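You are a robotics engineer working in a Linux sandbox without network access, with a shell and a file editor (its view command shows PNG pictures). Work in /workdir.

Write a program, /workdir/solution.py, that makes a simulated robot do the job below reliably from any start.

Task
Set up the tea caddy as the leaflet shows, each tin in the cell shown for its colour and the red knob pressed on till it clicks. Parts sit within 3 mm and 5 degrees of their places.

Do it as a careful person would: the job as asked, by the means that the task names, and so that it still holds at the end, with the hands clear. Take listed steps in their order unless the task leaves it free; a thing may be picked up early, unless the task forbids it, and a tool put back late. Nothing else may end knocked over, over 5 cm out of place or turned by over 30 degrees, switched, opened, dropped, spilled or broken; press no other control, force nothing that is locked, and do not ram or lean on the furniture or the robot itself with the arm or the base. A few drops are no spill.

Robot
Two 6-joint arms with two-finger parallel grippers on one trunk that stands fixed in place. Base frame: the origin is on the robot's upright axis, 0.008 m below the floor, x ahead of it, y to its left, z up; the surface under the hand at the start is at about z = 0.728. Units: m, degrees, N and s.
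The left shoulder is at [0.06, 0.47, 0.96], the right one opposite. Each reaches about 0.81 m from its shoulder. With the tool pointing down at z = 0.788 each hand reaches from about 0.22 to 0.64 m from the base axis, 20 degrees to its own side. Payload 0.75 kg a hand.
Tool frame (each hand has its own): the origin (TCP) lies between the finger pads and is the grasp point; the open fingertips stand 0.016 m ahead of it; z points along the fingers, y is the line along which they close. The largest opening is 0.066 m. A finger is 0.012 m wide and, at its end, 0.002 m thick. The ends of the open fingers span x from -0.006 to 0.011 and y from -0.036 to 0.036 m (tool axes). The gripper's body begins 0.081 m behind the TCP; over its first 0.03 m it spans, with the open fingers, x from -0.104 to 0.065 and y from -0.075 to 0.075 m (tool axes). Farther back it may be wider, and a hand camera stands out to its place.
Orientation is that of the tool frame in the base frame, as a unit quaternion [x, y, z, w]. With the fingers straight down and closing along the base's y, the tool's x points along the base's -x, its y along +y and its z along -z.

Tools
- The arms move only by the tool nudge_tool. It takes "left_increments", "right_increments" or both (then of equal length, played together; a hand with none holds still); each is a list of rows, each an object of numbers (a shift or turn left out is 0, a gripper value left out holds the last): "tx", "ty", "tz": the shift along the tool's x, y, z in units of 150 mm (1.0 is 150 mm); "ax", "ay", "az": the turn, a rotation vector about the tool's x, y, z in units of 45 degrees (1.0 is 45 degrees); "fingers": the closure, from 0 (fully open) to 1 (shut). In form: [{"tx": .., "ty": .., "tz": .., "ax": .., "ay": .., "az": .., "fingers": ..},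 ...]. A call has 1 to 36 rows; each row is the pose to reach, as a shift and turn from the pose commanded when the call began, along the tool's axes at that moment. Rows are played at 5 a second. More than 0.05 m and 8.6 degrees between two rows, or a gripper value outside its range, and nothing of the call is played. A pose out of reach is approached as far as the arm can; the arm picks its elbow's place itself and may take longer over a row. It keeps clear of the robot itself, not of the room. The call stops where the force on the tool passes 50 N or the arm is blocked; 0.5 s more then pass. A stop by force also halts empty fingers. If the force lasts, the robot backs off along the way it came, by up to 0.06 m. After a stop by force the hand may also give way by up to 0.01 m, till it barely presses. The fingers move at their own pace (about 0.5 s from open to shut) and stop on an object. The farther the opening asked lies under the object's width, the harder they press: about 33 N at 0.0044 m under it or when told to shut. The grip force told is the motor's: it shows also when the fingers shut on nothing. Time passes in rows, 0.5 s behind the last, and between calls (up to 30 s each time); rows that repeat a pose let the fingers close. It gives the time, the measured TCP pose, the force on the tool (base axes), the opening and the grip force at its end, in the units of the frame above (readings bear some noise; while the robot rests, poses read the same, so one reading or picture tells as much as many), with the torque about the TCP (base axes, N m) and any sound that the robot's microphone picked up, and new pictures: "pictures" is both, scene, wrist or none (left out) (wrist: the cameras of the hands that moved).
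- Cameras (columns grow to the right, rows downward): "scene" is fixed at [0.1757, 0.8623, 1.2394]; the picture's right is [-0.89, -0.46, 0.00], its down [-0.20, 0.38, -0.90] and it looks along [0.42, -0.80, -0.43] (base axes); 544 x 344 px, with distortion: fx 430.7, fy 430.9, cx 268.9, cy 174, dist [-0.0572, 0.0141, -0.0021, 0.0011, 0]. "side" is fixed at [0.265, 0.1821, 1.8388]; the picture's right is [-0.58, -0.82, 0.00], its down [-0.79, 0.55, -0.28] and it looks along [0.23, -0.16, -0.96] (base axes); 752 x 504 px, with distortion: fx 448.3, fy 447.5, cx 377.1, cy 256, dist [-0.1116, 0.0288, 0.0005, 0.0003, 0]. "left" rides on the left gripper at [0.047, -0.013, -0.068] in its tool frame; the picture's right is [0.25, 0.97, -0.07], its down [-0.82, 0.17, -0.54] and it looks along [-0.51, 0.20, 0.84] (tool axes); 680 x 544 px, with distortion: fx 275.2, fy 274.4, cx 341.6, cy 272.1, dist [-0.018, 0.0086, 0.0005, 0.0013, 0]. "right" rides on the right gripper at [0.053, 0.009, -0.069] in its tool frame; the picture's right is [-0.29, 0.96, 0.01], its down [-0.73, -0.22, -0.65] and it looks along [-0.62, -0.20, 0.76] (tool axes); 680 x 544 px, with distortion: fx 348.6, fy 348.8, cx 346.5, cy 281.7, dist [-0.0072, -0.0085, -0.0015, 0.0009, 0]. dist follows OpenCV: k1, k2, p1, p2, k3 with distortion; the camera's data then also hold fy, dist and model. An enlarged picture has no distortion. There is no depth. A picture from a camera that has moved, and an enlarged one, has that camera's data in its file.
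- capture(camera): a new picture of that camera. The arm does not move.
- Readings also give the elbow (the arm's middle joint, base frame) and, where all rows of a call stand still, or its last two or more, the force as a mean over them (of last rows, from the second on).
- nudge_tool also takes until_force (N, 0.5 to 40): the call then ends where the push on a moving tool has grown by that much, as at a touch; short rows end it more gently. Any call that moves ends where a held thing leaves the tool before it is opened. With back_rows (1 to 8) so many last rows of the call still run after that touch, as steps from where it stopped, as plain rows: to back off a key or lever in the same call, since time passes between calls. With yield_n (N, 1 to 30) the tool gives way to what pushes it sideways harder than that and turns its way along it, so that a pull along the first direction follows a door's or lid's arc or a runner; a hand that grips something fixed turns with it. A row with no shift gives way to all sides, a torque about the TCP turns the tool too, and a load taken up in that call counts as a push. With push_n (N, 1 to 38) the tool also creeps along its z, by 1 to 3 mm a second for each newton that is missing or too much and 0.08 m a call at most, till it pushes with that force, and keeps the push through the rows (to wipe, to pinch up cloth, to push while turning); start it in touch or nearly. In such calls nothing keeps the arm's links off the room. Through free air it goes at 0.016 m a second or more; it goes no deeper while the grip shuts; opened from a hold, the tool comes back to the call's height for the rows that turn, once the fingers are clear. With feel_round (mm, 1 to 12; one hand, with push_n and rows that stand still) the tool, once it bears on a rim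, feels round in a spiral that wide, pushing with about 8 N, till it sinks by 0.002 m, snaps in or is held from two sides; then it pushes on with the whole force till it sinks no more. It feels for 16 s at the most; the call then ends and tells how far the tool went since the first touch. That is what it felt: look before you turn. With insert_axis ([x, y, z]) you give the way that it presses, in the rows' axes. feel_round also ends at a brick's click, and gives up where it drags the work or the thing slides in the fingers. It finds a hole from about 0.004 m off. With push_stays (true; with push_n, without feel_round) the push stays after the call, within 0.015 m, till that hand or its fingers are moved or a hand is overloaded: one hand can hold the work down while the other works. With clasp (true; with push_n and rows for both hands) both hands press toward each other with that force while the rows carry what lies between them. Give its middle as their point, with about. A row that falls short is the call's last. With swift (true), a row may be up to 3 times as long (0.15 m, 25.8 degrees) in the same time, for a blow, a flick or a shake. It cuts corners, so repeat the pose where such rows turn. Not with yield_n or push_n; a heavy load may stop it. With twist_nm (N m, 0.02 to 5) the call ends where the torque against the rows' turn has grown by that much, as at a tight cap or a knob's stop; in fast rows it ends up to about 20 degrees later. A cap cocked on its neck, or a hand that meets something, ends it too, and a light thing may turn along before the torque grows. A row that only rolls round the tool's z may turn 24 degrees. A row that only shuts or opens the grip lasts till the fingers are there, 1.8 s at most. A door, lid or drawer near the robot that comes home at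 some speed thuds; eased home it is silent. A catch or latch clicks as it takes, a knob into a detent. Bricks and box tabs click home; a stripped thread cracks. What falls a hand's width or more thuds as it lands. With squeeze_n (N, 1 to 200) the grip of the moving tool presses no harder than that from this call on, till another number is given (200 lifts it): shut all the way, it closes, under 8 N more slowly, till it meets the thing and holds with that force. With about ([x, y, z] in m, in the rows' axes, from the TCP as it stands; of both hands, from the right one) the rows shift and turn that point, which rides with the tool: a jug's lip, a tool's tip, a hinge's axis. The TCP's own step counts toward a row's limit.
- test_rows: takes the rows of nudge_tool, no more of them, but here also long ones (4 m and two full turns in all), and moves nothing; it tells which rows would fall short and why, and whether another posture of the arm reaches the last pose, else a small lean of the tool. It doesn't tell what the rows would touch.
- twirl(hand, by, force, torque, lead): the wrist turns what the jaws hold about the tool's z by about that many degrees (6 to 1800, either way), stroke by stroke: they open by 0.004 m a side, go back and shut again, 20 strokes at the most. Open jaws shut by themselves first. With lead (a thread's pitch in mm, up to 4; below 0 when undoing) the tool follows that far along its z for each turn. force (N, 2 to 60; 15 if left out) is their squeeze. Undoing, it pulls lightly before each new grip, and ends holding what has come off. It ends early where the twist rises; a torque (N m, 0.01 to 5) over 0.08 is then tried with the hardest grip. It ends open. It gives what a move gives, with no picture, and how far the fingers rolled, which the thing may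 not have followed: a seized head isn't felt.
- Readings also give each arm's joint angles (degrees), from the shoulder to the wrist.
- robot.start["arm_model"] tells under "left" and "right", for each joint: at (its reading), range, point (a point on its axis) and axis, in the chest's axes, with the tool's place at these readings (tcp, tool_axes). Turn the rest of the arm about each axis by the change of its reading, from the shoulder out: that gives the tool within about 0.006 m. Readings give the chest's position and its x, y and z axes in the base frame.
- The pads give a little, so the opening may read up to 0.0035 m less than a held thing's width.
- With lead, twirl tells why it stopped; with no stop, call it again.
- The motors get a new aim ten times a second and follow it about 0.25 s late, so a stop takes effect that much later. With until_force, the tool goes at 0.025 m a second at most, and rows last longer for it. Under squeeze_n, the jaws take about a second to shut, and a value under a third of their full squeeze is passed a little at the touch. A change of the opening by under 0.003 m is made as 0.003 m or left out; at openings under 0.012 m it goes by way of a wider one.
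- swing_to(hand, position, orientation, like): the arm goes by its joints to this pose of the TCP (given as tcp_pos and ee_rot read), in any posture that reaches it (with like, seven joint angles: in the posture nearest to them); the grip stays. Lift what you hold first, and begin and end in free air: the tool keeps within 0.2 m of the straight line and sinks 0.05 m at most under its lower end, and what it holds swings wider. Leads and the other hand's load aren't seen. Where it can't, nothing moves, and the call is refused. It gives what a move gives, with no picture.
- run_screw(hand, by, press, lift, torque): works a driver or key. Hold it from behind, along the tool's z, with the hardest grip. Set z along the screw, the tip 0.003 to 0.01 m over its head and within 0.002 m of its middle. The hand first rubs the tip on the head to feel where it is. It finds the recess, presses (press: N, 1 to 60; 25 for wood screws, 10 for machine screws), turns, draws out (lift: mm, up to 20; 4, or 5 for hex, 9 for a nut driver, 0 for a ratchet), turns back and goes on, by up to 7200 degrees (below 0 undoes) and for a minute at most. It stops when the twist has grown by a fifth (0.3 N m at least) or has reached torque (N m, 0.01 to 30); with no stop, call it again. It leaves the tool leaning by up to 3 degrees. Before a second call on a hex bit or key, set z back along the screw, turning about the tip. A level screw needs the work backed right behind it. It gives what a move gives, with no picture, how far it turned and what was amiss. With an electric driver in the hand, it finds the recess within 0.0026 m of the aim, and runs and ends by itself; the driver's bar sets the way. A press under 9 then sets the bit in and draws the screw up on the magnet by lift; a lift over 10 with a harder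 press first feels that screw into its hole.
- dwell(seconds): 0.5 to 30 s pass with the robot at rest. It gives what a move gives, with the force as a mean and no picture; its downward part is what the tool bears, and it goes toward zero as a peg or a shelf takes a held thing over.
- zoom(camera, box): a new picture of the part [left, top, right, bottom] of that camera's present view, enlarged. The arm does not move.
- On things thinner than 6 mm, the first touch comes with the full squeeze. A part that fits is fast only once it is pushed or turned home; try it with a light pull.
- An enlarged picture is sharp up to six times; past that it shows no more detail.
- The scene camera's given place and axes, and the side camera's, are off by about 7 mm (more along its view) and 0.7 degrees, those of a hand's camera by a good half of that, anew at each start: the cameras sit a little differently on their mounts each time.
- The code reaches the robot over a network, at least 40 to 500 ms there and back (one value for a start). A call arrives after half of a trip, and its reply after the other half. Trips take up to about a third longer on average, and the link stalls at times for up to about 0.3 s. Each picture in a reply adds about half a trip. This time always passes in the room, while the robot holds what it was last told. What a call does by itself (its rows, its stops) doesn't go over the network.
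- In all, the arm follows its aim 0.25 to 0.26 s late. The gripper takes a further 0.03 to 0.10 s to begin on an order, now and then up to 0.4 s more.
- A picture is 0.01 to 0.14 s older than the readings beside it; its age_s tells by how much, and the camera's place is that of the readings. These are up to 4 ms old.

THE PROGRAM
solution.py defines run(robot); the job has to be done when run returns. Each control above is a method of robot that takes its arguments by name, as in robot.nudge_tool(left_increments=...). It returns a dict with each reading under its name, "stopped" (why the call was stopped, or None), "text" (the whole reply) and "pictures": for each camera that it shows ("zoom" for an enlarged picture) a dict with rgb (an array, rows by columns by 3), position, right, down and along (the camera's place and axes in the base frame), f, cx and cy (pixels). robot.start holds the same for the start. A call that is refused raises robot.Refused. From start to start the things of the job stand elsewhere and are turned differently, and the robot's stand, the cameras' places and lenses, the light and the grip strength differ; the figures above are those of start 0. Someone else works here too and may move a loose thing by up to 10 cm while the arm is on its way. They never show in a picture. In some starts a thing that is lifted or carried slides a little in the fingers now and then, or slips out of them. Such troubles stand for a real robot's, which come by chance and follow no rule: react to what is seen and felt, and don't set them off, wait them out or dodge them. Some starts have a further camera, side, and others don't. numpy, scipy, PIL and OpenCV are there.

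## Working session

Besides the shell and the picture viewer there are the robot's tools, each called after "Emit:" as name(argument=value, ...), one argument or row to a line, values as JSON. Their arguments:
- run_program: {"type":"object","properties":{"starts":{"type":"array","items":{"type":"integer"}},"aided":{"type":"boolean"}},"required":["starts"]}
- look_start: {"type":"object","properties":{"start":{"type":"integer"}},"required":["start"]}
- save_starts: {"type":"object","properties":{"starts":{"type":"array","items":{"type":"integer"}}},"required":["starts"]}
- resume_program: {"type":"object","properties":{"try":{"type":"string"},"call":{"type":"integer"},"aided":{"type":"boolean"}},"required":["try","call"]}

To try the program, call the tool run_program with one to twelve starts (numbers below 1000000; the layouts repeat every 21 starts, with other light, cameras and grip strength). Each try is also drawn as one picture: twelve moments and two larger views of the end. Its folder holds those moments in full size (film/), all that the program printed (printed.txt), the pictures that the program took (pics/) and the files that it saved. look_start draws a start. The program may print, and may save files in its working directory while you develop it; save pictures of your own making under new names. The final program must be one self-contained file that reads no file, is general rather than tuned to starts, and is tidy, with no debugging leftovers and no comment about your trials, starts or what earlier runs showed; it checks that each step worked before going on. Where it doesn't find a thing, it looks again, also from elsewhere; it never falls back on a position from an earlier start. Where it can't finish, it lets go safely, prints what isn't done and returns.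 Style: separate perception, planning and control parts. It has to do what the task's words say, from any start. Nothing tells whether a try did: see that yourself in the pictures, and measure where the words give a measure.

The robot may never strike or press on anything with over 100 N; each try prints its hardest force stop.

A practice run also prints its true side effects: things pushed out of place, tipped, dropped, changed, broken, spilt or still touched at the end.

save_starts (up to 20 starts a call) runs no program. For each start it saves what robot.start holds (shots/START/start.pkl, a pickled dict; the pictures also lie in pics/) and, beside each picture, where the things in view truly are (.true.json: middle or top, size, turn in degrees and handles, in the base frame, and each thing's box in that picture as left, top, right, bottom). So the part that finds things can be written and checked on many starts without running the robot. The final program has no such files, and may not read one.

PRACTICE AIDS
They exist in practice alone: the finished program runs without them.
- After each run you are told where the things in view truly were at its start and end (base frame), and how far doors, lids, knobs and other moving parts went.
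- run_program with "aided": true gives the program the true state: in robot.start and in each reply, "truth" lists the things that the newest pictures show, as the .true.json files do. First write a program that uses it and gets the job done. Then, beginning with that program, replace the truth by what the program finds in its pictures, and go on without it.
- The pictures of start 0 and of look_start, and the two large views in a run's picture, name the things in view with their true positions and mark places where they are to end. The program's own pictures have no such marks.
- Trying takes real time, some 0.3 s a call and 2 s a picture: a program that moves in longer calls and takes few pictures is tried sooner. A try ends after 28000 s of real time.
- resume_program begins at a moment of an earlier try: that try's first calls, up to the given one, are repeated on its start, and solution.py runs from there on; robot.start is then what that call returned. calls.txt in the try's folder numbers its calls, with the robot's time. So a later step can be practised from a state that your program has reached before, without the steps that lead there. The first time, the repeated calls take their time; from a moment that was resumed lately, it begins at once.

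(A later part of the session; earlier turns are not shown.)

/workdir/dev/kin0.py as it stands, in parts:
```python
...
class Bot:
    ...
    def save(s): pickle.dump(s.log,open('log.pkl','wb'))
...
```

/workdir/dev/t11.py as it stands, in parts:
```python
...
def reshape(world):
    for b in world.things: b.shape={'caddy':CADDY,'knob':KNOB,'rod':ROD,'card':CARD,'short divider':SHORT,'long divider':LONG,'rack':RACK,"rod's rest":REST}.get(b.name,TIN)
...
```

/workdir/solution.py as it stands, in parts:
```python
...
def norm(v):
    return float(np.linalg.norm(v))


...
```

Emit:
run_program(
  starts=[372,373,374,375,376,377,378,379,380,381,382,383],
)

```text
start 372: the program ran to its end; ended at 1316 s after 799 calls; force stops 0; side effects: none; picture: runs/060_start372/film.png
truly, at the start (base frame, m): tea caddy middle [0.566, -0.054, 0.797], turned -88.0 degrees; short divider middle [0.377, 0.236, 0.746], turned -71.0 degrees; short divider middle [0.416, 0.25, 0.746], turned -71.0 degrees; short divider middle [0.456, 0.264, 0.746], turned -71.0 degrees; long divider middle [0.496, 0.277, 0.746], turned -71.0 degrees; tea menu card middle [0.536, 0.291, 0.783], turned -71.0 degrees; assam tea tin middle [0.27, -0.369, 0.759], turned -112.0 degrees; green tea tin middle [0.352, -0.31, 0.759], turned -117.0 degrees; chamomile tea tin middle [0.48, -0.374, 0.759], turned -105.0 degrees; mint tea tin middle [0.709, -0.309, 0.759], turned -138.0 degrees; rooibos tea tin middle [0.519, -0.26, 0.759], turned -72.0 degrees; berry tea tin middle [0.675, -0.421, 0.759], turned -79.0 degrees; jasmine tea tin middle [0.597, -0.311, 0.759], turned -127.0 degrees; chai tea tin middle [0.581, -0.512, 0.759], turned -102.0 degrees; caddy handle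 middle [0.425, -0.041, 0.739], turned 170.0 degrees; handle knob middle [0.357, -0.233, 0.725], turned -119.0 degrees
truly, at the end (base frame, m): tea caddy middle [0.286, 0.006, 0.797], turned -89.0 degrees; short divider middle [0.281, -0.063, 0.746], turned -179.0 degrees; short divider middle [0.28, 0.005, 0.746], turned 1.0 degrees; short divider middle [0.279, 0.074, 0.746], turned 1.0 degrees; long divider middle [0.28, 0.005, 0.746], turned -89.0 degrees; tea menu card middle [0.36, 0.006, 0.807], turned -89.0 degrees; assam tea tin middle [0.244, 0.108, 0.768], turned 68.0 degrees; green tea tin middle [0.245, 0.038, 0.768], turned -102.0 degrees; chamomile tea tin middle [0.246, -0.029, 0.768], turned -76.0 degrees; mint tea tin middle [0.247, -0.098, 0.768], turned 117.0 degrees; rooibos tea tin middle [0.312, 0.11, 0.768], turned 63.0 degrees; berry tea tin middle [0.314, 0.04, 0.768], turned -49.0 degrees; jasmine tea tin middle [0.316, -0.027, 0.768], turned -112.0 degrees; chai tea tin middle [0.315, -0.097, 0.768], turned 168.0 degrees; caddy handle middle [0.28, 0.002, 0.856], turned -179.0 degrees; handle knob middle [0.277, 0.174, 0.856], turned -179.0 degrees
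Trouble: the purple tin isn't where it was expected.
The caddy is set up, and the knob has clicked.

start 373: the program ran to its end; ended at 1250 s after 751 calls; force stops 0; side effects: none; picture: runs/060_start373/film.png
truly, at the start (base frame, m): tea caddy middle [0.584, -0.062, 0.791], turned -90.0 degrees; short divider middle [0.463, 0.266, 0.745], turned -64.0 degrees; short divider middle [0.497, 0.283, 0.745], turned -64.0 degrees; short divider middle [0.531, 0.299, 0.745], turned -64.0 degrees; long divider middle [0.565, 0.316, 0.745], turned -64.0 degrees; tea menu card middle [0.599, 0.332, 0.779], turned -64.0 degrees; assam tea tin middle [0.646, -0.398, 0.757], turned -117.0 degrees; green tea tin middle [0.582, -0.486, 0.757], turned -105.0 degrees; chamomile tea tin middle [0.587, -0.285, 0.757], turned -49.0 degrees; mint tea tin middle [0.49, -0.381, 0.757], turned -105.0 degrees; rooibos tea tin middle [0.709, -0.152, 0.757], turned -83.0 degrees; berry tea tin middle [0.412, -0.367, 0.757], turned -34.0 degrees; jasmine tea tin middle [0.33, -0.331, 0.757], turned -134.0 degrees; chai tea tin middle [0.387, -0.436, 0.757], turned -53.0 degrees; caddy handle middle [0.439, -0.052, 0.739], turned 1.0 degrees; handle knob middle [0.445, -0.286, 0.727], turned -79.0 degrees
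truly, at the end (base frame, m): tea caddy middle [0.295, 0.02, 0.791], turned -90.0 degrees; short divider middle [0.29, -0.042, 0.745], turned -179.0 degrees; short divider middle [0.289, 0.02, 0.745], turned 1.0 degrees; short divider middle [0.289, 0.081, 0.745], turned -179.0 degrees; long divider middle [0.289, 0.019, 0.745], turned -89.0 degrees; tea menu card middle [0.359, 0.021, 0.799], turned -90.0 degrees; assam tea tin middle [0.259, 0.111, 0.764], turned -59.0 degrees; green tea tin middle [0.26, 0.05, 0.764], turned -60.0 degrees; chamomile tea tin middle [0.259, -0.011, 0.764], turned -19.0 degrees; mint tea tin middle [0.261, -0.072, 0.764], turned -167.0 degrees; rooibos tea tin middle [0.318, 0.111, 0.764], turned -71.0 degrees; berry tea tin middle [0.32, 0.049, 0.764], turned -79.0 degrees; jasmine tea tin middle [0.32, -0.01, 0.764], turned -73.0 degrees; chai tea tin middle [0.321, -0.071, 0.764], turned -143.0 degrees; caddy handle middle [0.289, 0.016, 0.843], turned 1.0 degrees; handle knob middle [0.287, 0.17, 0.843], turned -179.0 degrees
Trouble: the black tin isn't where it was expected.
The caddy is set up, and the knob has clicked.

start 374: the program ran to its end; ended at 1599 s after 937 calls; force stops 0; side effects: none; picture: runs/060_start374/film.png
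truly, at the start (base frame, m): tea caddy middle [0.582, -0.119, 0.805], turned -118.0 degrees; short divider middle [0.436, 0.274, 0.757], turned -94.0 degrees; short divider middle [0.476, 0.27, 0.757], turned -94.0 degrees; short divider middle [0.515, 0.267, 0.757], turned -94.0 degrees; long divider middle [0.554, 0.264, 0.757], turned -94.0 degrees; tea menu card middle [0.594, 0.261, 0.792], turned -94.0 degrees; assam tea tin middle [0.595, -0.309, 0.77], turned -99.0 degrees; green tea tin middle [0.712, -0.264, 0.77], turned -77.0 degrees; chamomile tea tin middle [0.615, -0.503, 0.77], turned -54.0 degrees; mint tea tin middle [0.337, -0.354, 0.77], turned -122.0 degrees; rooibos tea tin middle [0.374, -0.521, 0.77], turned -76.0 degrees; berry tea tin middle [0.481, -0.386, 0.77], turned -64.0 degrees; jasmine tea tin middle [0.671, -0.424, 0.77], turned -81.0 degrees; chai tea tin middle [0.565, -0.394, 0.77], turned -105.0 degrees; caddy handle middle [0.422, 0.0, 0.745], turned 153.0 degrees; handle knob middle [0.306, -0.219, 0.738], turned -117.0 degrees
truly, at the end (base frame, m): tea caddy middle [0.292, 0.044, 0.805], turned -90.0 degrees; short divider middle [0.286, -0.02, 0.757], turned 0.0 degrees; short divider middle [0.286, 0.044, 0.757], turned 0.0 degrees; short divider middle [0.286, 0.108, 0.757], turned 0.0 degrees; long divider middle [0.285, 0.044, 0.757], turned 90.0 degrees; tea menu card middle [0.361, 0.043, 0.814], turned -90.0 degrees; assam tea tin middle [0.256, 0.14, 0.778], turned -72.0 degrees; green tea tin middle [0.254, 0.075, 0.778], turned -17.0 degrees; chamomile tea tin middle [0.255, 0.012, 0.778], turned -10.0 degrees; mint tea tin middle [0.254, -0.052, 0.778], turned 162.0 degrees; rooibos tea tin middle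 [0.319, 0.141, 0.778], turned 163.0 degrees; berry tea tin middle [0.318, 0.076, 0.778], turned 131.0 degrees; jasmine tea tin middle [0.318, 0.012, 0.778], turned -51.0 degrees; chai tea tin middle [0.318, -0.052, 0.778], turned 150.0 degrees; caddy handle middle [0.285, 0.041, 0.86], turned 180.0 degrees; handle knob middle [0.286, 0.201, 0.86], turned 180.0 degrees
Trouble: the red tin isn't where it was expected.
The caddy is set up, and the knob has clicked.

start 375: the program ran to its end; ended at 1342 s after 796 calls; force stops 0; side effects: none; picture: runs/060_start375/film.png
truly, at the start (base frame, m): tea caddy middle [0.575, 0.031, 0.793], turned -91.0 degrees; short divider middle [0.505, 0.352, 0.744], turned -86.0 degrees; short divider middle [0.544, 0.356, 0.744], turned -86.0 degrees; short divider middle [0.584, 0.359, 0.744], turned -86.0 degrees; long divider middle [0.624, 0.357, 0.744], turned -86.0 degrees; tea menu card middle [0.664, 0.365, 0.78], turned -86.0 degrees; assam tea tin middle [0.682, -0.363, 0.757], turned -132.0 degrees; green tea tin middle [0.437, -0.389, 0.757], turned -142.0 degrees; chamomile tea tin middle [0.709, -0.188, 0.757], turned -34.0 degrees; mint tea tin middle [0.634, -0.217, 0.757], turned -97.0 degrees; rooibos tea tin middle [0.51, -0.365, 0.757], turned -86.0 degrees; berry tea tin middle [0.496, -0.253, 0.757], turned -66.0 degrees; jasmine tea tin middle [0.335, -0.244, 0.757], turned -120.0 degrees; chai tea tin middle [0.611, -0.333, 0.757], turned -72.0 degrees; caddy handle middle [0.424, 0.015, 0.738], turned -173.0 degrees; handle knob middle [0.306, -0.024, 0.725], turned -73.0 degrees
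truly, at the end (base frame, m): tea caddy middle [0.284, 0.001, 0.793], turned -90.0 degrees; short divider middle [0.279, -0.064, 0.744], turned 180.0 degrees; short divider middle [0.279, 0.001, 0.744], turned 0.0 degrees; short divider middle [0.279, 0.066, 0.744], turned 180.0 degrees; long divider middle [0.279, 0.0, 0.744], turned -90.0 degrees; tea menu card middle [0.352, 0.0, 0.802], turned -90.0 degrees; assam tea tin middle [0.248, 0.099, 0.765], turned -88.0 degrees; green tea tin middle [0.247, 0.033, 0.765], turned -113.0 degrees; chamomile tea tin middle [0.248, -0.03, 0.765], turned 85.0 degrees; mint tea tin middle [0.247, -0.096, 0.765], turned 173.0 degrees; rooibos tea tin middle [0.312, 0.098, 0.765], turned -110.0 degrees; berry tea tin middle [0.312, 0.034, 0.765], turned -66.0 degrees; jasmine tea tin middle [0.312, -0.032, 0.765], turned -105.0 degrees; chai tea tin middle [0.311, -0.096, 0.765], turned -177.0 degrees; caddy handle middle [0.278, -0.002, 0.848], turned 180.0 degrees; handle knob middle [0.279, 0.16, 0.848], turned 180.0 degrees
Trouble: the orange tin isn't where it was expected.
The caddy is set up, and the knob has clicked.

start 376: the program ran to its end; ended at 1330 s after 887 calls; force stops 0; side effects: none; picture: runs/060_start376/film.png
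truly, at the start (base frame, m): tea caddy middle [0.572, -0.029, 0.796], turned -95.0 degrees; short divider middle [0.417, 0.302, 0.75], turned -114.0 degrees; short divider middle [0.455, 0.298, 0.75], turned -114.0 degrees; short divider middle [0.49, 0.283, 0.75], turned -114.0 degrees; long divider middle [0.524, 0.268, 0.75], turned -114.0 degrees; tea menu card middle [0.558, 0.253, 0.783], turned -114.0 degrees; assam tea tin middle [0.744, -0.302, 0.762], turned -92.0 degrees; green tea tin middle [0.572, -0.458, 0.762], turned -139.0 degrees; chamomile tea tin middle [0.643, -0.437, 0.762], turned -32.0 degrees; mint tea tin middle [0.398, -0.338, 0.762], turned -95.0 degrees; rooibos tea tin middle [0.687, -0.161, 0.762], turned -73.0 degrees; berry tea tin middle [0.62, -0.247, 0.762], turned -38.0 degrees; jasmine tea tin middle [0.297, -0.3, 0.762], turned -113.0 degrees; chai tea tin middle [0.532, -0.336, 0.762], turned -114.0 degrees; caddy handle middle [0.415, -0.019, 0.744], turned -172.0 degrees; handle knob middle [0.466, -0.291, 0.732], turned -81.0 degrees
truly, at the end (base frame, m): tea caddy middle [0.282, 0.022, 0.796], turned -89.0 degrees; short divider middle [0.278, -0.039, 0.75], turned 1.0 degrees; short divider middle [0.277, 0.022, 0.75], turned -179.0 degrees; short divider middle [0.276, 0.083, 0.75], turned -179.0 degrees; long divider middle [0.277, 0.022, 0.75], turned -89.0 degrees; tea menu card middle [0.348, 0.022, 0.804], turned -89.0 degrees; assam tea tin middle [0.244, 0.113, 0.769], turned -16.0 degrees; green tea tin middle [0.246, 0.051, 0.769], turned -94.0 degrees; chamomile tea tin middle [0.248, -0.009, 0.769], turned 13.0 degrees; mint tea tin middle [0.249, -0.072, 0.769], turned -154.0 degrees; rooibos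 tea tin middle [0.305, 0.114, 0.769], turned -57.0 degrees; berry tea tin middle [0.306, 0.053, 0.769], turned -24.0 degrees; jasmine tea tin middle [0.307, -0.009, 0.769], turned 66.0 degrees; chai tea tin middle [0.309, -0.067, 0.769], turned 141.0 degrees; caddy handle middle [0.277, 0.018, 0.848], turned -179.0 degrees; handle knob middle [0.273, 0.171, 0.848], turned 1.0 degrees
The caddy is set up, and the knob has clicked.

start 377: the program ran to its end; ended at 1590 s after 904 calls; force stops 0; side effects: none; picture: runs/060_start377/film.png
truly, at the start (base frame, m): tea caddy middle [0.616, 0.053, 0.8], turned -84.0 degrees; short divider middle [0.398, 0.317, 0.754], turned -80.0 degrees; short divider middle [0.433, 0.335, 0.754], turned -80.0 degrees; short divider middle [0.47, 0.341, 0.754], turned -80.0 degrees; long divider middle [0.508, 0.348, 0.754], turned -80.0 degrees; tea menu card middle [0.545, 0.355, 0.788], turned -80.0 degrees; assam tea tin middle [0.548, -0.279, 0.766], turned -106.0 degrees; green tea tin middle [0.692, -0.267, 0.766], turned -131.0 degrees; chamomile tea tin middle [0.535, -0.206, 0.766], turned -28.0 degrees; mint tea tin middle [0.374, -0.205, 0.766], turned -103.0 degrees; rooibos tea tin middle [0.721, -0.211, 0.766], turned -67.0 degrees; berry tea tin middle [0.598, -0.341, 0.766], turned -80.0 degrees; jasmine tea tin middle [0.404, -0.305, 0.766], turned -80.0 degrees; chai tea tin middle [0.732, -0.313, 0.766], turned -89.0 degrees; caddy handle middle [0.432, 0.048, 0.748], turned -170.0 degrees; handle knob middle [0.438, -0.226, 0.735], turned -67.0 degrees
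truly, at the end (base frame, m): tea caddy middle [0.285, 0.023, 0.8], turned -90.0 degrees; short divider middle [0.28, -0.039, 0.754], turned -180.0 degrees; short divider middle [0.28, 0.023, 0.754], turned 0.0 degrees; short divider middle [0.279, 0.085, 0.754], turned 0.0 degrees; long divider middle [0.28, 0.023, 0.754], turned -89.0 degrees; tea menu card middle [0.352, 0.022, 0.809], turned -89.0 degrees; assam tea tin middle [0.248, 0.114, 0.773], turned -75.0 degrees; green tea tin middle [0.249, 0.054, 0.773], turned -70.0 degrees; chamomile tea tin middle [0.25, -0.008, 0.773], turned -17.0 degrees; mint tea tin middle [0.249, -0.069, 0.773], turned 168.0 degrees; rooibos tea tin middle [0.31, 0.117, 0.773], turned -65.0 degrees; berry tea tin middle [0.312, 0.054, 0.773], turned -49.0 degrees; jasmine tea tin middle [0.311, -0.007, 0.773], turned -80.0 degrees; chai tea tin middle [0.311, -0.07, 0.773], turned 150.0 degrees; caddy handle middle [0.279, 0.019, 0.853], turned -180.0 degrees; handle knob middle [0.278, 0.174, 0.853], turned 0.0 degrees
Trouble: the teal tin isn't where it was expected.
The caddy is set up, and the knob has clicked.

start 378: the program ran to its end; ended at 1666 s after 940 calls; force stops 0; side effects: none; picture: runs/060_start378/film.png
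truly, at the start (base frame, m): tea caddy middle [0.593, -0.031, 0.812], turned -86.0 degrees; short divider middle [0.392, 0.352, 0.76], turned -93.0 degrees; short divider middle [0.435, 0.35, 0.76], turned -93.0 degrees; short divider middle [0.477, 0.348, 0.76], turned -93.0 degrees; long divider middle [0.52, 0.346, 0.76], turned -93.0 degrees; tea menu card middle [0.562, 0.344, 0.798], turned -93.0 degrees; assam tea tin middle [0.436, -0.408, 0.774], turned -80.0 degrees; green tea tin middle [0.694, -0.243, 0.774], turned -101.0 degrees; chamomile tea tin middle [0.569, -0.23, 0.774], turned -109.0 degrees; mint tea tin middle [0.544, -0.38, 0.774], turned -92.0 degrees; rooibos tea tin middle [0.514, -0.31, 0.774], turned -72.0 degrees; berry tea tin middle [0.353, -0.251, 0.774], turned -64.0 degrees; jasmine tea tin middle [0.63, -0.431, 0.774], turned -91.0 degrees; chai tea tin middle [0.68, -0.339, 0.774], turned -92.0 degrees; caddy handle middle [0.407, 0.02, 0.754], turned 167.0 degrees; handle knob middle [0.484, -0.215, 0.739], turned -127.0 degrees
truly, at the end (base frame, m): tea caddy middle [0.283, 0.035, 0.812], turned -90.0 degrees; short divider middle [0.278, -0.034, 0.76], turned -180.0 degrees; short divider middle [0.277, 0.035, 0.76], turned 0.0 degrees; short divider middle [0.277, 0.104, 0.76], turned -180.0 degrees; long divider middle [0.278, 0.035, 0.76], turned 90.0 degrees; tea menu card middle [0.358, 0.035, 0.821], turned -90.0 degrees; assam tea tin middle [0.242, 0.139, 0.782], turned -49.0 degrees; green tea tin middle [0.243, 0.069, 0.782], turned -116.0 degrees; chamomile tea tin middle [0.243, 0.0, 0.782], turned -64.0 degrees; mint tea tin middle [0.243, -0.068, 0.782], turned -152.0 degrees; rooibos tea tin middle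 [0.312, 0.139, 0.782], turned 93.0 degrees; berry tea tin middle [0.312, 0.069, 0.782], turned 117.0 degrees; jasmine tea tin middle [0.313, 0.003, 0.782], turned -63.0 degrees; chai tea tin middle [0.311, -0.067, 0.782], turned 133.0 degrees; caddy handle middle [0.278, 0.032, 0.871], turned -179.0 degrees; handle knob middle [0.276, 0.205, 0.871], turned 1.0 degrees
Trouble: the long divider doesn't go in.
The caddy is set up, and the knob has clicked.

start 379: the program ran to its end; ended at 1210 s after 857 calls; force stops 0; side effects: none; picture: runs/060_start379/film.png
truly, at the start (base frame, m): tea caddy middle [0.593, 0.037, 0.805], turned -91.0 degrees; short divider middle [0.523, 0.42, 0.754], turned -117.0 degrees; short divider middle [0.561, 0.4, 0.754], turned -117.0 degrees; short divider middle [0.599, 0.381, 0.754], turned -117.0 degrees; long divider middle [0.637, 0.362, 0.754], turned -117.0 degrees; tea menu card middle [0.674, 0.342, 0.791], turned -117.0 degrees; assam tea tin middle [0.357, -0.154, 0.767], turned -141.0 degrees; green tea tin middle [0.743, -0.331, 0.767], turned -86.0 degrees; chamomile tea tin middle [0.618, -0.352, 0.767], turned -73.0 degrees; mint tea tin middle [0.415, -0.393, 0.767], turned -149.0 degrees; rooibos tea tin middle [0.672, -0.25, 0.767], turned -117.0 degrees; berry tea tin middle [0.578, -0.204, 0.767], turned -79.0 degrees; jasmine tea tin middle [0.587, -0.277, 0.767], turned -167.0 degrees; chai tea tin middle [0.717, -0.165, 0.767], turned -96.0 degrees; caddy handle middle [0.435, 0.049, 0.747], turned 11.0 degrees; handle knob middle [0.492, -0.157, 0.733], turned -127.0 degrees
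truly, at the end (base frame, m): tea caddy middle [0.288, 0.023, 0.805], turned -91.0 degrees; short divider middle [0.28, -0.046, 0.754], turned -1.0 degrees; short divider middle [0.282, 0.023, 0.754], turned 179.0 degrees; short divider middle [0.282, 0.092, 0.754], turned -1.0 degrees; long divider middle [0.282, 0.023, 0.754], turned -91.0 degrees; tea menu card middle [0.362, 0.021, 0.815], turned -91.0 degrees; assam tea tin middle [0.248, 0.128, 0.775], turned -141.0 degrees; green tea tin middle [0.248, 0.057, 0.775], turned -12.0 degrees; chamomile tea tin middle [0.248, -0.011, 0.775], turned -44.0 degrees; mint tea tin middle [0.246, -0.081, 0.775], turned 150.0 degrees; rooibos tea tin middle [0.319, 0.126, 0.775], turned -87.0 degrees; berry tea tin middle [0.318, 0.057, 0.775], turned -110.0 degrees; jasmine tea tin middle [0.316, -0.012, 0.775], turned -152.0 degrees; chai tea tin middle [0.316, -0.08, 0.775], turned 39.0 degrees; caddy handle middle [0.281, 0.019, 0.864], turned -1.0 degrees; handle knob middle [0.283, 0.192, 0.864], turned -1.0 degrees
The caddy is set up, and the knob has clicked.

start 380: the program ran to its end; ended at 1219 s after 783 calls; force stops 0; side effects: none; picture: runs/060_start380/film.png
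truly, at the start (base frame, m): tea caddy middle [0.6, 0.033, 0.803], turned -107.0 degrees; short divider middle [0.471, 0.422, 0.753], turned -105.0 degrees; short divider middle [0.51, 0.411, 0.753], turned -105.0 degrees; short divider middle [0.55, 0.4, 0.753], turned -105.0 degrees; long divider middle [0.589, 0.389, 0.753], turned -105.0 degrees; tea menu card middle [0.628, 0.378, 0.789], turned -105.0 degrees; assam tea tin middle [0.53, -0.171, 0.766], turned -107.0 degrees; green tea tin middle [0.571, -0.383, 0.766], turned -109.0 degrees; chamomile tea tin middle [0.439, -0.347, 0.766], turned -49.0 degrees; mint tea tin middle [0.726, -0.232, 0.766], turned -131.0 degrees; rooibos tea tin middle [0.747, -0.348, 0.766], turned -117.0 degrees; berry tea tin middle [0.631, -0.162, 0.766], turned -63.0 degrees; jasmine tea tin middle [0.437, -0.26, 0.766], turned -119.0 degrees; chai tea tin middle [0.557, -0.26, 0.766], turned -82.0 degrees; caddy handle middle [0.446, 0.045, 0.747], turned 176.0 degrees; handle knob middle [0.414, -0.19, 0.733], turned -103.0 degrees
truly, at the end (base frame, m): tea caddy middle [0.298, 0.022, 0.802], turned -91.0 degrees; short divider middle [0.292, -0.045, 0.753], turned -1.0 degrees; short divider middle [0.292, 0.022, 0.753], turned 180.0 degrees; short divider middle [0.293, 0.088, 0.753], turned 180.0 degrees; long divider middle [0.292, 0.022, 0.753], turned 89.0 degrees; tea menu card middle [0.369, 0.022, 0.812], turned -91.0 degrees; assam tea tin middle [0.26, 0.121, 0.774], turned -77.0 degrees; green tea tin middle [0.259, 0.055, 0.774], turned -79.0 degrees; chamomile tea tin middle [0.259, -0.011, 0.774], turned -19.0 degrees; mint tea tin middle [0.258, -0.076, 0.774], turned 124.0 degrees; rooibos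 tea tin middle [0.327, 0.12, 0.774], turned -87.0 degrees; berry tea tin middle [0.326, 0.054, 0.774], turned -57.0 degrees; jasmine tea tin middle [0.326, -0.01, 0.774], turned -119.0 degrees; chai tea tin middle [0.324, -0.077, 0.774], turned 158.0 degrees; caddy handle middle [0.291, 0.018, 0.859], turned -1.0 degrees; handle knob middle [0.293, 0.184, 0.859], turned 179.0 degrees
Trouble: stopped in row 7 (left hand): the held thing left the tool; the commanded pose is now the measured one.
Trouble: the purple tin isn't where it was expected.
Trouble: stopped in row 7 (right hand): the held thing left the tool; the commanded pose is now the measured one.
The caddy is set up, and the knob has clicked.

start 381: the program ran to its end; ended at 1162 s after 792 calls; force stops 0; side effects: none; picture: runs/060_start381/film.png
truly, at the start (base frame, m): tea caddy middle [0.598, 0.06, 0.79], turned -105.0 degrees; short divider middle [0.495, 0.379, 0.745], turned -82.0 degrees; short divider middle [0.533, 0.378, 0.745], turned -82.0 degrees; short divider middle [0.568, 0.4, 0.745], turned -82.0 degrees; long divider middle [0.607, 0.388, 0.745], turned -82.0 degrees; tea menu card middle [0.644, 0.394, 0.778], turned -82.0 degrees; assam tea tin middle [0.612, -0.118, 0.757], turned -117.0 degrees; green tea tin middle [0.391, -0.284, 0.757], turned -118.0 degrees; chamomile tea tin middle [0.484, -0.337, 0.757], turned -111.0 degrees; mint tea tin middle [0.523, -0.252, 0.757], turned -150.0 degrees; rooibos tea tin middle [0.471, -0.094, 0.757], turned -99.0 degrees; berry tea tin middle [0.613, -0.269, 0.757], turned -126.0 degrees; jasmine tea tin middle [0.637, -0.378, 0.757], turned -136.0 degrees; chai tea tin middle [0.344, -0.161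, 0.757], turned -119.0 degrees; caddy handle middle [0.463, 0.111, 0.739], turned -7.0 degrees; handle knob middle [0.434, -0.161, 0.727], turned -106.0 degrees
truly, at the end (base frame, m): tea caddy middle [0.303, 0.022, 0.79], turned -89.0 degrees; short divider middle [0.298, -0.039, 0.745], turned 1.0 degrees; short divider middle [0.298, 0.022, 0.745], turned 1.0 degrees; short divider middle [0.297, 0.082, 0.745], turned -179.0 degrees; long divider middle [0.297, 0.022, 0.745], turned 91.0 degrees; tea menu card middle [0.367, 0.023, 0.799], turned -89.0 degrees; assam tea tin middle [0.265, 0.113, 0.764], turned -87.0 degrees; green tea tin middle [0.268, 0.052, 0.764], turned -102.0 degrees; chamomile tea tin middle [0.268, -0.009, 0.764], turned -80.0 degrees; mint tea tin middle [0.269, -0.07, 0.764], turned 135.0 degrees; rooibos tea tin middle [0.326, 0.113, 0.764], turned -128.0 degrees; berry tea tin middle [0.328, 0.053, 0.764], turned -111.0 degrees; jasmine tea tin middle [0.328, -0.007, 0.764], turned -121.0 degrees; chai tea tin middle [0.33, -0.069, 0.764], turned 106.0 degrees; caddy handle middle [0.297, 0.019, 0.842], turned 1.0 degrees; handle knob middle [0.295, 0.171, 0.842], turned -179.0 degrees
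Trouble: the caddy isn't where it was expected.
The caddy is set up, and the knob has clicked.

start 382: the program ran to its end; ended at 1390 s after 977 calls; force stops 0; side effects: none; picture: runs/060_start382/film.png
truly, at the start (base frame, m): tea caddy middle [0.621, 0.12, 0.812], turned -84.0 degrees; short divider middle [0.427, 0.394, 0.761], turned -72.0 degrees; short divider middle [0.467, 0.406, 0.761], turned -72.0 degrees; short divider middle [0.507, 0.419, 0.761], turned -72.0 degrees; long divider middle [0.547, 0.432, 0.761], turned -72.0 degrees; tea menu card middle [0.587, 0.445, 0.799], turned -72.0 degrees; assam tea tin middle [0.576, -0.214, 0.774], turned -131.0 degrees; green tea tin middle [0.718, -0.123, 0.774], turned -73.0 degrees; chamomile tea tin middle [0.652, -0.341, 0.774], turned -43.0 degrees; mint tea tin middle [0.612, -0.104, 0.774], turned -100.0 degrees; rooibos tea tin middle [0.672, -0.252, 0.774], turned -87.0 degrees; berry tea tin middle [0.494, -0.326, 0.774], turned -74.0 degrees; jasmine tea tin middle [0.423, -0.168, 0.774], turned -101.0 degrees; chai tea tin middle [0.751, -0.238, 0.774], turned -110.0 degrees; caddy handle middle [0.478, 0.102, 0.755], turned -1.0 degrees; handle knob middle [0.366, 0.022, 0.741], turned -112.0 degrees
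truly, at the end (base frame, m): tea caddy middle [0.302, 0.022, 0.812], turned -90.0 degrees; short divider middle [0.295, -0.046, 0.761], turned 180.0 degrees; short divider middle [0.296, 0.023, 0.761], turned 0.0 degrees; short divider middle [0.296, 0.091, 0.761], turned 180.0 degrees; long divider middle [0.295, 0.023, 0.761], turned 90.0 degrees; tea menu card middle [0.375, 0.023, 0.822], turned -90.0 degrees; assam tea tin middle [0.263, 0.125, 0.783], turned -100.0 degrees; green tea tin middle [0.262, 0.058, 0.783], turned -161.0 degrees; chamomile tea tin middle [0.26, -0.012, 0.783], turned 3.0 degrees; mint tea tin middle [0.262, -0.08, 0.783], turned 161.0 degrees; rooibos tea tin middle [0.33, 0.124, 0.783], turned -57.0 degrees; berry tea tin middle [0.33, 0.056, 0.783], turned -58.0 degrees; jasmine tea tin middle [0.331, -0.012, 0.783], turned -116.0 degrees; chai tea tin middle [0.33, -0.081, 0.783], turned 26.0 degrees; caddy handle middle [0.295, 0.019, 0.87], turned 0.0 degrees; handle knob middle [0.295, 0.189, 0.87], turned 0.0 degrees
Trouble: a pose was out of reach.
Trouble: stopped in row 6 (right hand): the held thing left the tool; the commanded pose is now the measured one.
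Trouble: stopped in row 7 (right hand): the held thing left the tool; the commanded pose is now the measured one.
The caddy is set up, and the knob has clicked.

start 383: the program ran to its end; ended at 1203 s after 787 calls; force stops 0; side effects: none; picture: runs/060_start383/film.png
truly, at the start (base frame, m): tea caddy middle [0.595, 0.037, 0.805], turned -85.0 degrees; short divider middle [0.477, 0.41, 0.756], turned -97.0 degrees; short divider middle [0.516, 0.405, 0.756], turned -97.0 degrees; short divider middle [0.556, 0.395, 0.756], turned -96.0 degrees; long divider middle [0.596, 0.392, 0.756], turned -98.0 degrees; tea menu card middle [0.636, 0.39, 0.792], turned -97.0 degrees; assam tea tin middle [0.576, -0.336, 0.768], turned -106.0 degrees; green tea tin middle [0.69, -0.16, 0.768], turned -83.0 degrees; chamomile tea tin middle [0.703, -0.347, 0.768], turned -98.0 degrees; mint tea tin middle [0.605, -0.151, 0.768], turned -124.0 degrees; rooibos tea tin middle [0.52, -0.19, 0.768], turned -90.0 degrees; berry tea tin middle [0.47, -0.251, 0.768], turned -32.0 degrees; jasmine tea tin middle [0.385, -0.266, 0.768], turned -161.0 degrees; chai tea tin middle [0.542, -0.263, 0.768], turned -109.0 degrees; caddy handle middle [0.432, 0.097, 0.75], turned -2.0 degrees; handle knob middle [0.397, -0.116, 0.736], turned -109.0 degrees
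truly, at the end (base frame, m): tea caddy middle [0.288, 0.024, 0.805], turned -90.0 degrees; short divider middle [0.281, -0.041, 0.756], turned 180.0 degrees; short divider middle [0.282, 0.024, 0.756], turned 180.0 degrees; short divider middle [0.282, 0.09, 0.756], turned 0.0 degrees; long divider middle [0.282, 0.024, 0.756], turned -90.0 degrees; tea menu card middle [0.358, 0.023, 0.814], turned -90.0 degrees; assam tea tin middle [0.249, 0.122, 0.777], turned 29.0 degrees; green tea tin middle [0.248, 0.057, 0.777], turned -39.0 degrees; chamomile tea tin middle [0.249, -0.007, 0.777], turned -159.0 degrees; mint tea tin middle [0.25, -0.074, 0.777], turned 146.0 degrees; rooibos tea tin middle [0.313, 0.123, 0.777], turned -59.0 degrees; berry tea tin middle [0.313, 0.057, 0.777], turned -32.0 degrees; jasmine tea tin middle [0.315, -0.008, 0.777], turned -161.0 degrees; chai tea tin middle [0.315, -0.074, 0.777], turned 132.0 degrees; caddy handle middle [0.281, 0.021, 0.86], turned 180.0 degrees; handle knob middle [0.281, 0.184, 0.86], turned 0.0 degrees
The caddy is set up, and the knob has clicked.
```

```bash
cd /workdir; ls runs/060_start378 runs/060_start378/film; cat > dev/m060.py <<'EOF'
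import numpy as np
# caddy, 3 shorts, long, card, assam, green, chamomile, mint, rooibos, berry, jasmine, chai, handle, knob (x y in mm)
D={372:"286 6 281 -63 280 5 279 74 280 5 360 6 244 108 245 38 246 -29 247 -98 312 110 314 40 316 -27 315 -97 280 2 277 174",
373:"295 20 290 -42 289 20 289 81 289 19 359 21 259 111 260 50 259 -11 261 -72 318 111 320 49 320 -10 321 -71 289 16 287 170",
374:"292 44 286 -20 286 44 286 108 285 44 361 43 256 140 254 75 255 12 254 -52 319 141 318 76 318 12 318 -52 285 41 286 201",
375:"284 1 279 -64 279 1 279 66 279 0 352 0 248 99 247 33 248 -30 247 -96 312 98 312 34 312 -32 311 -96 278 -2 279 160",
376:"282 22 278 -39 277 22 276 83 277 22 348 22 244 113 246 51 248 -9 249 -72 305 114 306 53 307 -9 309 -67 277 18 273 171",
377:"285 23 280 -39 280 23 279 85 280 23 352 22 248 114 249 54 250 -8 249 -69 310 117 312 54 311 -7 311 -70 279 19 278 174",
378:"283 35 278 -34 277 35 277 104 278 35 358 35 242 139 243 69 243 0 243 -68 312 139 312 69 313 3 311 -67 278 32 276 205",
379:"288 23 280 -46 282 23 282 92 282 23 362 21 248 128 248 57 248 -11 246 -81 319 126 318 57 316 -12 316 -80 281 19 283 192",
380:"298 22 292 -45 292 22 293 88 292 22 369 22 260 121 259 55 259 -11 258 -76 327 120 326 54 326 -10 324 -77 291 18 293 184",
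381:"303 22 298 -39 298 22 297 82 297 22 367 23 265 113 268 52 268 -9 269 -70 326 113 328 53 328 -7 330 -69 297 19 295 171",
382:"302 22 295 -46 296 23 296 91 295 23 375 23 263 125 262 58 260 -12 262 -80 330 124 330 56 331 -12 330 -81 295 19 295 189",
383:"288 24 281 -41 282 24 282 90 282 24 358 23 249 122 248 57 249 -7 250 -74 313 123 313 57 315 -8 315 -74 281 21 281 184"}
for k,s in D.items():
    P=np.array(s.split(),float).reshape(-1,2); o=P[1:5].mean(0); sc=(P[3,1]-P[1,1])/130
    A=np.vstack([P[1:5],P[14:]+(0.4,0)]); a=np.polyfit(A[:,1],A[:,0],1)[0]
    L=(P-o)@np.array([[1,a],[-a,1]])
    cells=np.array([(x,y) for x in(-32.5,32.5) for y in (97.5,32.5,-32.5,-97.5)])*sc
    e=np.linalg.norm(L[6:14]-cells,axis=1)
    print(k,'scale %.3f'%sc,'tins max %.1f'%e.max(),'card',np.round(L[5]-(76*sc,0),1),'handle y %.1f'%L[14,1],'knob %.1f'%(L[15,1]-L[14,1]-162.5*sc))
EOF
python3 dev/m060.py; python3 - <<'EOF'
from PIL import Image
ims=[Image.open(f'/workdir/runs/060_start{n}/film.png').crop((960,400,1280,600)).resize((480,300)) for n in range(372,384)]
M=Image.new('RGB',(1920,900))
for k,i in enumerate(ims): M.paste(i,(k%4*480,k//4*300))
M.save('/workdir/v/a.png')
EOF
```

```text
runs/060_start378:
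calls.txt
film
film.png
pics
printed.txt
solution.py

runs/060_start378/film:
00_0s.png
01_39s.png
02_125s.png
03_182s.png
04_259s.png
05_403s.png
06_564s.png
07_875s.png
08_1034s.png
09_1208s.png
10_1486s.png
11_1666s.png
372 scale 1.054 tins max 1.9 card [-0.1 -0.5] handle y -3.2 knob 0.8
373 scale 0.946 tins max 1.8 card [-2.1  0.7] handle y -3.5 knob 0.3
374 scale 0.985 tins max 1.9 card [ 0.4 -0.8] handle y -3.0 knob 0.0
375 scale 1.000 tins max 2.3 card [-3.  -0.6] handle y -2.8 knob -0.5
376 scale 0.938 tins max 1.9 card [-0.3 -1.6] handle y -4.0 knob 0.6
377 scale 0.954 tins max 1.7 card [-0.3 -1.6] handle y -4.0 knob 0.0
378 scale 1.062 tins max 2.4 card [-0.2 -0.6] handle y -3.0 knob 0.5
379 scale 1.062 tins max 1.7 card [-0.2 -1. ] handle y -4.0 knob 0.5
380 scale 1.023 tins max 1.9 card [-1.   0.9] handle y -3.8 knob -0.2
381 scale 0.931 tins max 1.4 card [-1.2  0.4] handle y -2.7 knob 0.8
382 scale 1.054 tins max 1.7 card [-0.6  0.4] handle y -3.8 knob -1.2
383 scale 1.008 tins max 1.7 card [-0.3 -1.2] handle y -3.3 knob -0.8
```

View /workdir/v/a.png

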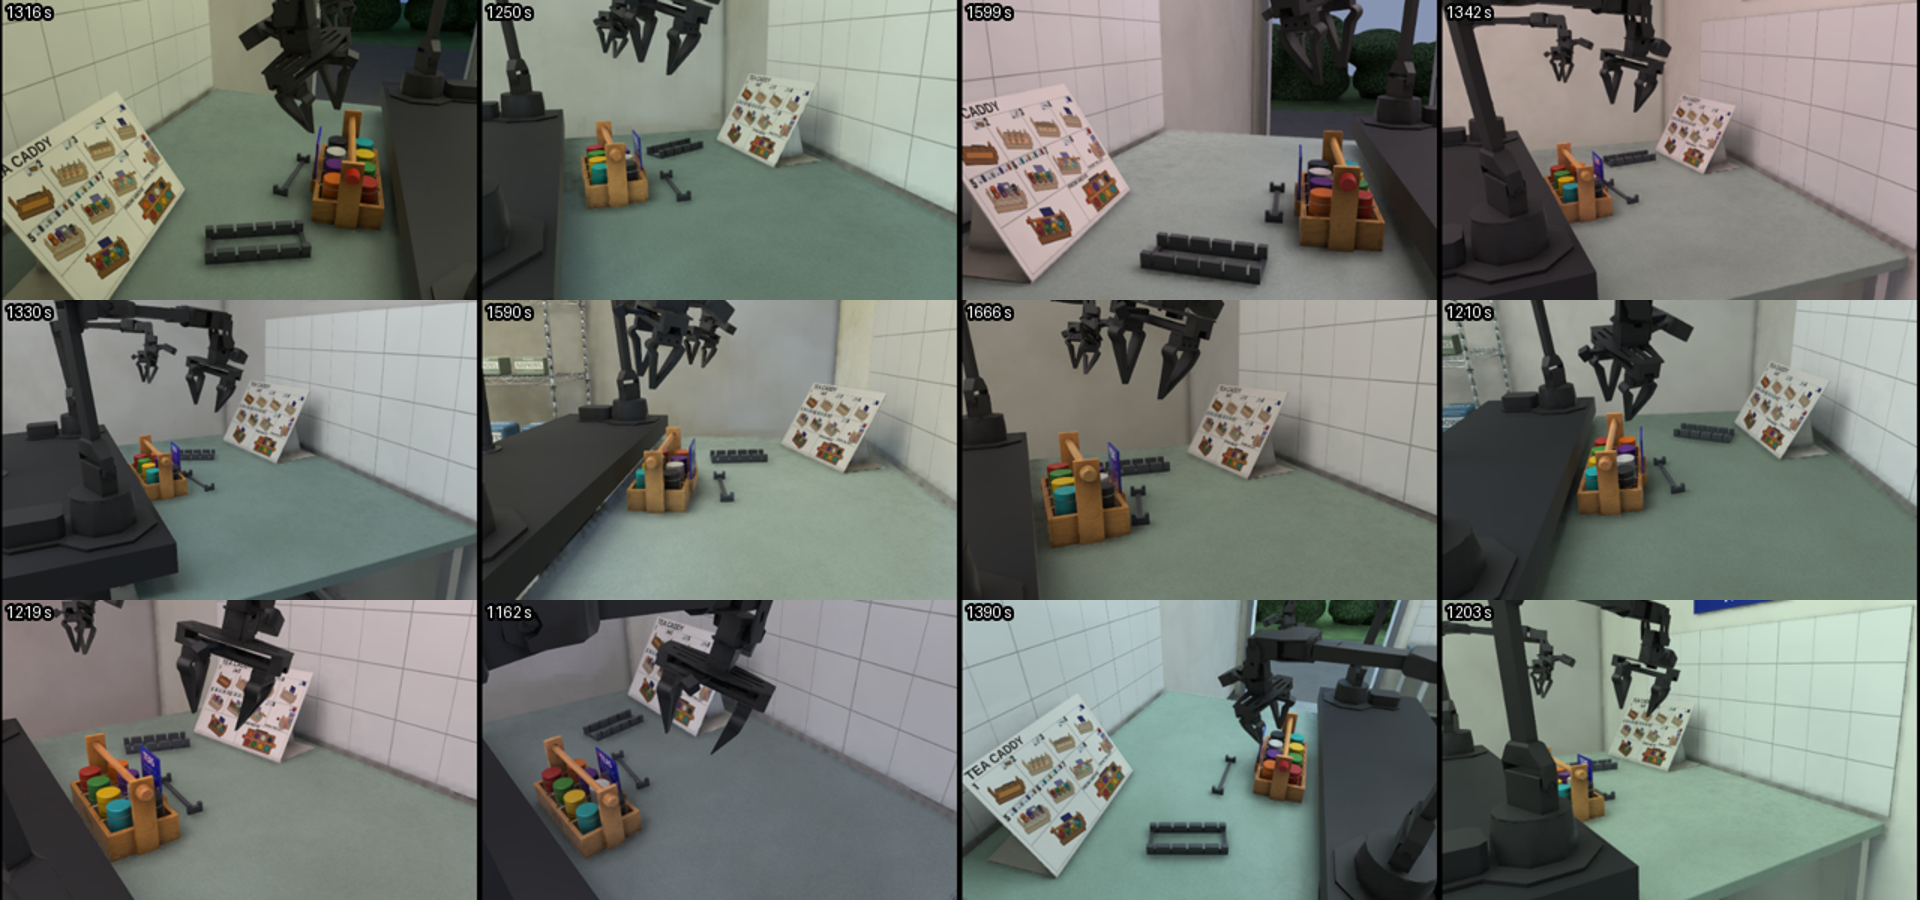

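```bash
cd /workdir && cat src/c_parts.py | head -90; grep -n "def seats" -A16 src/*.py
```

```text
# The caddy's x runs to the robot's right and its y to the back. Plates stand on their x axis.
LENGTH, WIDTH, RIM, FLOOR, POST, POST_TOP, HOLE = 137.9, 72.8, 55.0, 7.8, 10.0, 156.8, 135.1
PITCH, POCKET, POCKET_FLOOR = 65.0, 76.0, 30.0
PLATE, DIVIDER_HEIGHT, CARD_HEIGHT, SLOT_PITCH, SLOT_FLOOR = 5.0, 44.0, 115.0, 40.0, 8.0
TIN_RADIUS, TIN_HEIGHT = 23.8, 85.0
ROD_LENGTH, ROD_RADIUS, ROD_HEAD, ROD_STUB, ROD_AXIS = 329.0, 8.0, 20.0, 12.0, 25.0
KNOB_RADIUS, KNOB_HEIGHT = 14.0, 21.8


def caddy_shape(wall=5.9, liner=10.2, groove=3.25):
    boxes = [(-LENGTH, LENGTH, -WIDTH, WIDTH, 0, FLOOR), (-58, 58, 79.2, 84.7, POCKET_FLOOR, RIM),
             (-58, 58, WIDTH, 84.7, POCKET_FLOOR - 5, POCKET_FLOOR)]
    ribs = [-LENGTH + wall - groove, -PITCH, 0, PITCH, LENGTH - wall + groove]
    for s in (-1, 1):
        boxes += [(-LENGTH, LENGTH, s * (WIDTH - wall), s * WIDTH, FLOOR, RIM),
                  (s * (LENGTH - wall), s * LENGTH, wall - WIDTH, WIDTH - wall, FLOOR, RIM),
                  (s * LENGTH, s * (LENGTH + POST), -21.9, 21.9, 0, POST_TOP),
                  (s * 51, s * 58, WIDTH, 79.2, POCKET_FLOOR, RIM)]
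        boxes += [(a + groove, b - groove, s * (WIDTH - liner), s * (WIDTH - wall), FLOOR, RIM)
                  for a, b in zip(ribs, ribs[1:])]
        boxes += [(s * (LENGTH - liner), s * (LENGTH - wall), t * groove, t * (WIDTH - liner), FLOOR, RIM)
                  for t in (-1, 1)]
    shape = Blocks(boxes)
    for x in (-LENGTH - POST, -LENGTH, LENGTH, LENGTH + POST):
        shape.add_hole((x, 0, HOLE), 8.6)
    return shape


def plate_shape(length, height, notches=(), notch_z=(0, 0)):
    t, ends = PLATE / 2, [-length / 2 - 3, *notches, length / 2 + 3]
    whole = (notch_z[1], height) if notch_z[0] == 0 else (0, notch_z[0])
    teeth = [(a + 3, b - 3, -t, t, *notch_z) for a, b in zip(ends, ends[1:]) if notches]
    return Blocks([(-length / 2, length / 2, -t, t, *whole)] + teeth)


CADDY = caddy_shape()
SHORT = plate_shape(131.5, DIVIDER_HEIGHT, [0], (22, DIVIDER_HEIGHT))
LONG = plate_shape(261.5, DIVIDER_HEIGHT, [-PITCH, 0, PITCH], (0, 22))
CARD = plate_shape(100, CARD_HEIGHT)
RACK = Blocks([(s * 29, s * 41, max(y + 3, -100), min(y + 37, 100), SLOT_FLOOR, 28)
               for s in (-1, 1) for y in range(-120, 81, 40)]
              + [(s * 29, s * 41, -100, 100, 0, SLOT_FLOOR) for s in (-1, 1)]
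              + [(-29, 29, s * 88.5, s * 100, 0, SLOT_FLOOR) for s in (-1, 1)])
REST = Blocks([(s * 85, s * 97, -18, 18, 0, 16) for s in (-1, 1)] + [(-85, 85, -6, 6, 0, 5)]
              + [(s * 85, s * 97, t * 9, t * 18, 16, 24) for s in (-1, 1) for t in (-1, 1)])
TIN = Turned([[(TIN_RADIUS, 2.5), (TIN_RADIUS, TIN_HEIGHT - 1.5), (TIN_RADIUS - 1.5, TIN_HEIGHT)]])
TIN.add_band(TIN_RADIUS + 0.2, 65.7, 67.5)
ROD = Turned([[(10, 0), (14, 4), (14, ROD_HEAD)],
              [(ROD_RADIUS, ROD_HEAD), (ROD_RADIUS, ROD_LENGTH - ROD_STUB - 3), (6, ROD_LENGTH - ROD_STUB)],
              [(5.5, ROD_LENGTH - ROD_STUB), (5.5, ROD_LENGTH - 1.5), (4.2, ROD_LENGTH)]])
KNOB = Turned([[(KNOB_RADIUS, 0), (KNOB_RADIUS, KNOB_HEIGHT - 4), (10, KNOB_HEIGHT)]], spacing=2.0)

# The gripper in tool axes; a finger's y counts outward from its pad.
PINCH = np.array([3.3, 0, 14]) * MM
FINGER_END = np.array([(-1.8, 0.2, 16.2), (8.4, 0.2, 16.2), (8.4, 1.9, 16.2), (-1.8, 1.9, 16.2),
                       (-14, 3.3, -24), (20.7, 3.3, -24), (17, 18.4, -24), (-10.4, 18.4, -24)])
FINGER_ROOT = np.array([(-22, 5, -44), (27, 5, -44), (24, 26, -44), (-18, 26, -44),
                        (-20, 5, -75), (25, 5, -75), (23, 26, -75), (-16, 26, -75)])
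FINGERS = [Shape([FINGER_END * (1, s, 1), np.vstack([FINGER_END[4:], FINGER_ROOT]) * (1, s, 1)],
                 lines=[(0, 1), (1, 2), (2, 3), (3, 0), (0, 4), (1, 5), (2, 6), (3, 7)]) for s in (-1, 1)]
LINKS = [Blocks([(-32, 32, -45, 45, 0, 330)], 50), Blocks([(-25, 25, -45, 45, 0, 315)], 50)]
OPENING = 66 * MM
TRUNK = Blocks([(-100, 175, -600, 600, 700, 845), (-100, 60, -70, 70, 835, 1600)]
               + [(-40, 150, s * 380, s * 560, 835, 1000) for s in (-1, 1)], 500)


def palm_shape(lens):
    x, y, z = lens / MM
    return Blocks([(-24, 30, -75, 75, -99, -75), (-28, 28, -30, 30, -215, -99), (-108, -28, -23, 23, -140, -98),
                   (30, x + 20, y - 15, y + 15, z - 22, z + 6)], 500)
src/d_world.py:63:    def seats(self, shape):
src/d_world.py-64-        """The places in the caddy for parts of this shape; the cells back row first and from left to right."""
src/d_world.py-65-        return {SHORT: [self.seat(x, 0, yaw=90) for x in (PITCH, 0, -PITCH)], LONG: [self.seat(0, 0)],
src/d_world.py-66-                CARD: [self.seat(0, POCKET, POCKET_FLOOR)],
src/d_world.py-67-                TIN: [self.seat((k % 4 - 1.5) * PITCH, (0.5 - k // 4) * PITCH) for k in range(8)]}.get(shape, [])
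src/d_world.py-68-
src/d_world.py-69-    @property
src/d_world.py-70-    def slots(self):
src/d_world.py-71-        return [self.seat(0, k * SLOT_PITCH, SLOT_FLOOR) for k in range(-2, 3)]
src/d_world.py-72-
src/d_world.py-73-    @property
src/d_world.py-74-    def rod_to_go(self):
src/d_world.py-75-        """How far the rod is from home (nominal mm) once it lies in the first post's hole; else None."""
src/d_world.py-76-        hole = self.rod.inside(self.caddy.at(LENGTH + POST, 0, HOLE)) / MM
src/d_world.py-77-        return hole[2] - ROD_HEAD if norm(hole[:2]) < 6 and hole[2] < ROD_LENGTH else None
src/d_world.py-78-
src/d_world.py-79-    def vacancies(self, body):
```

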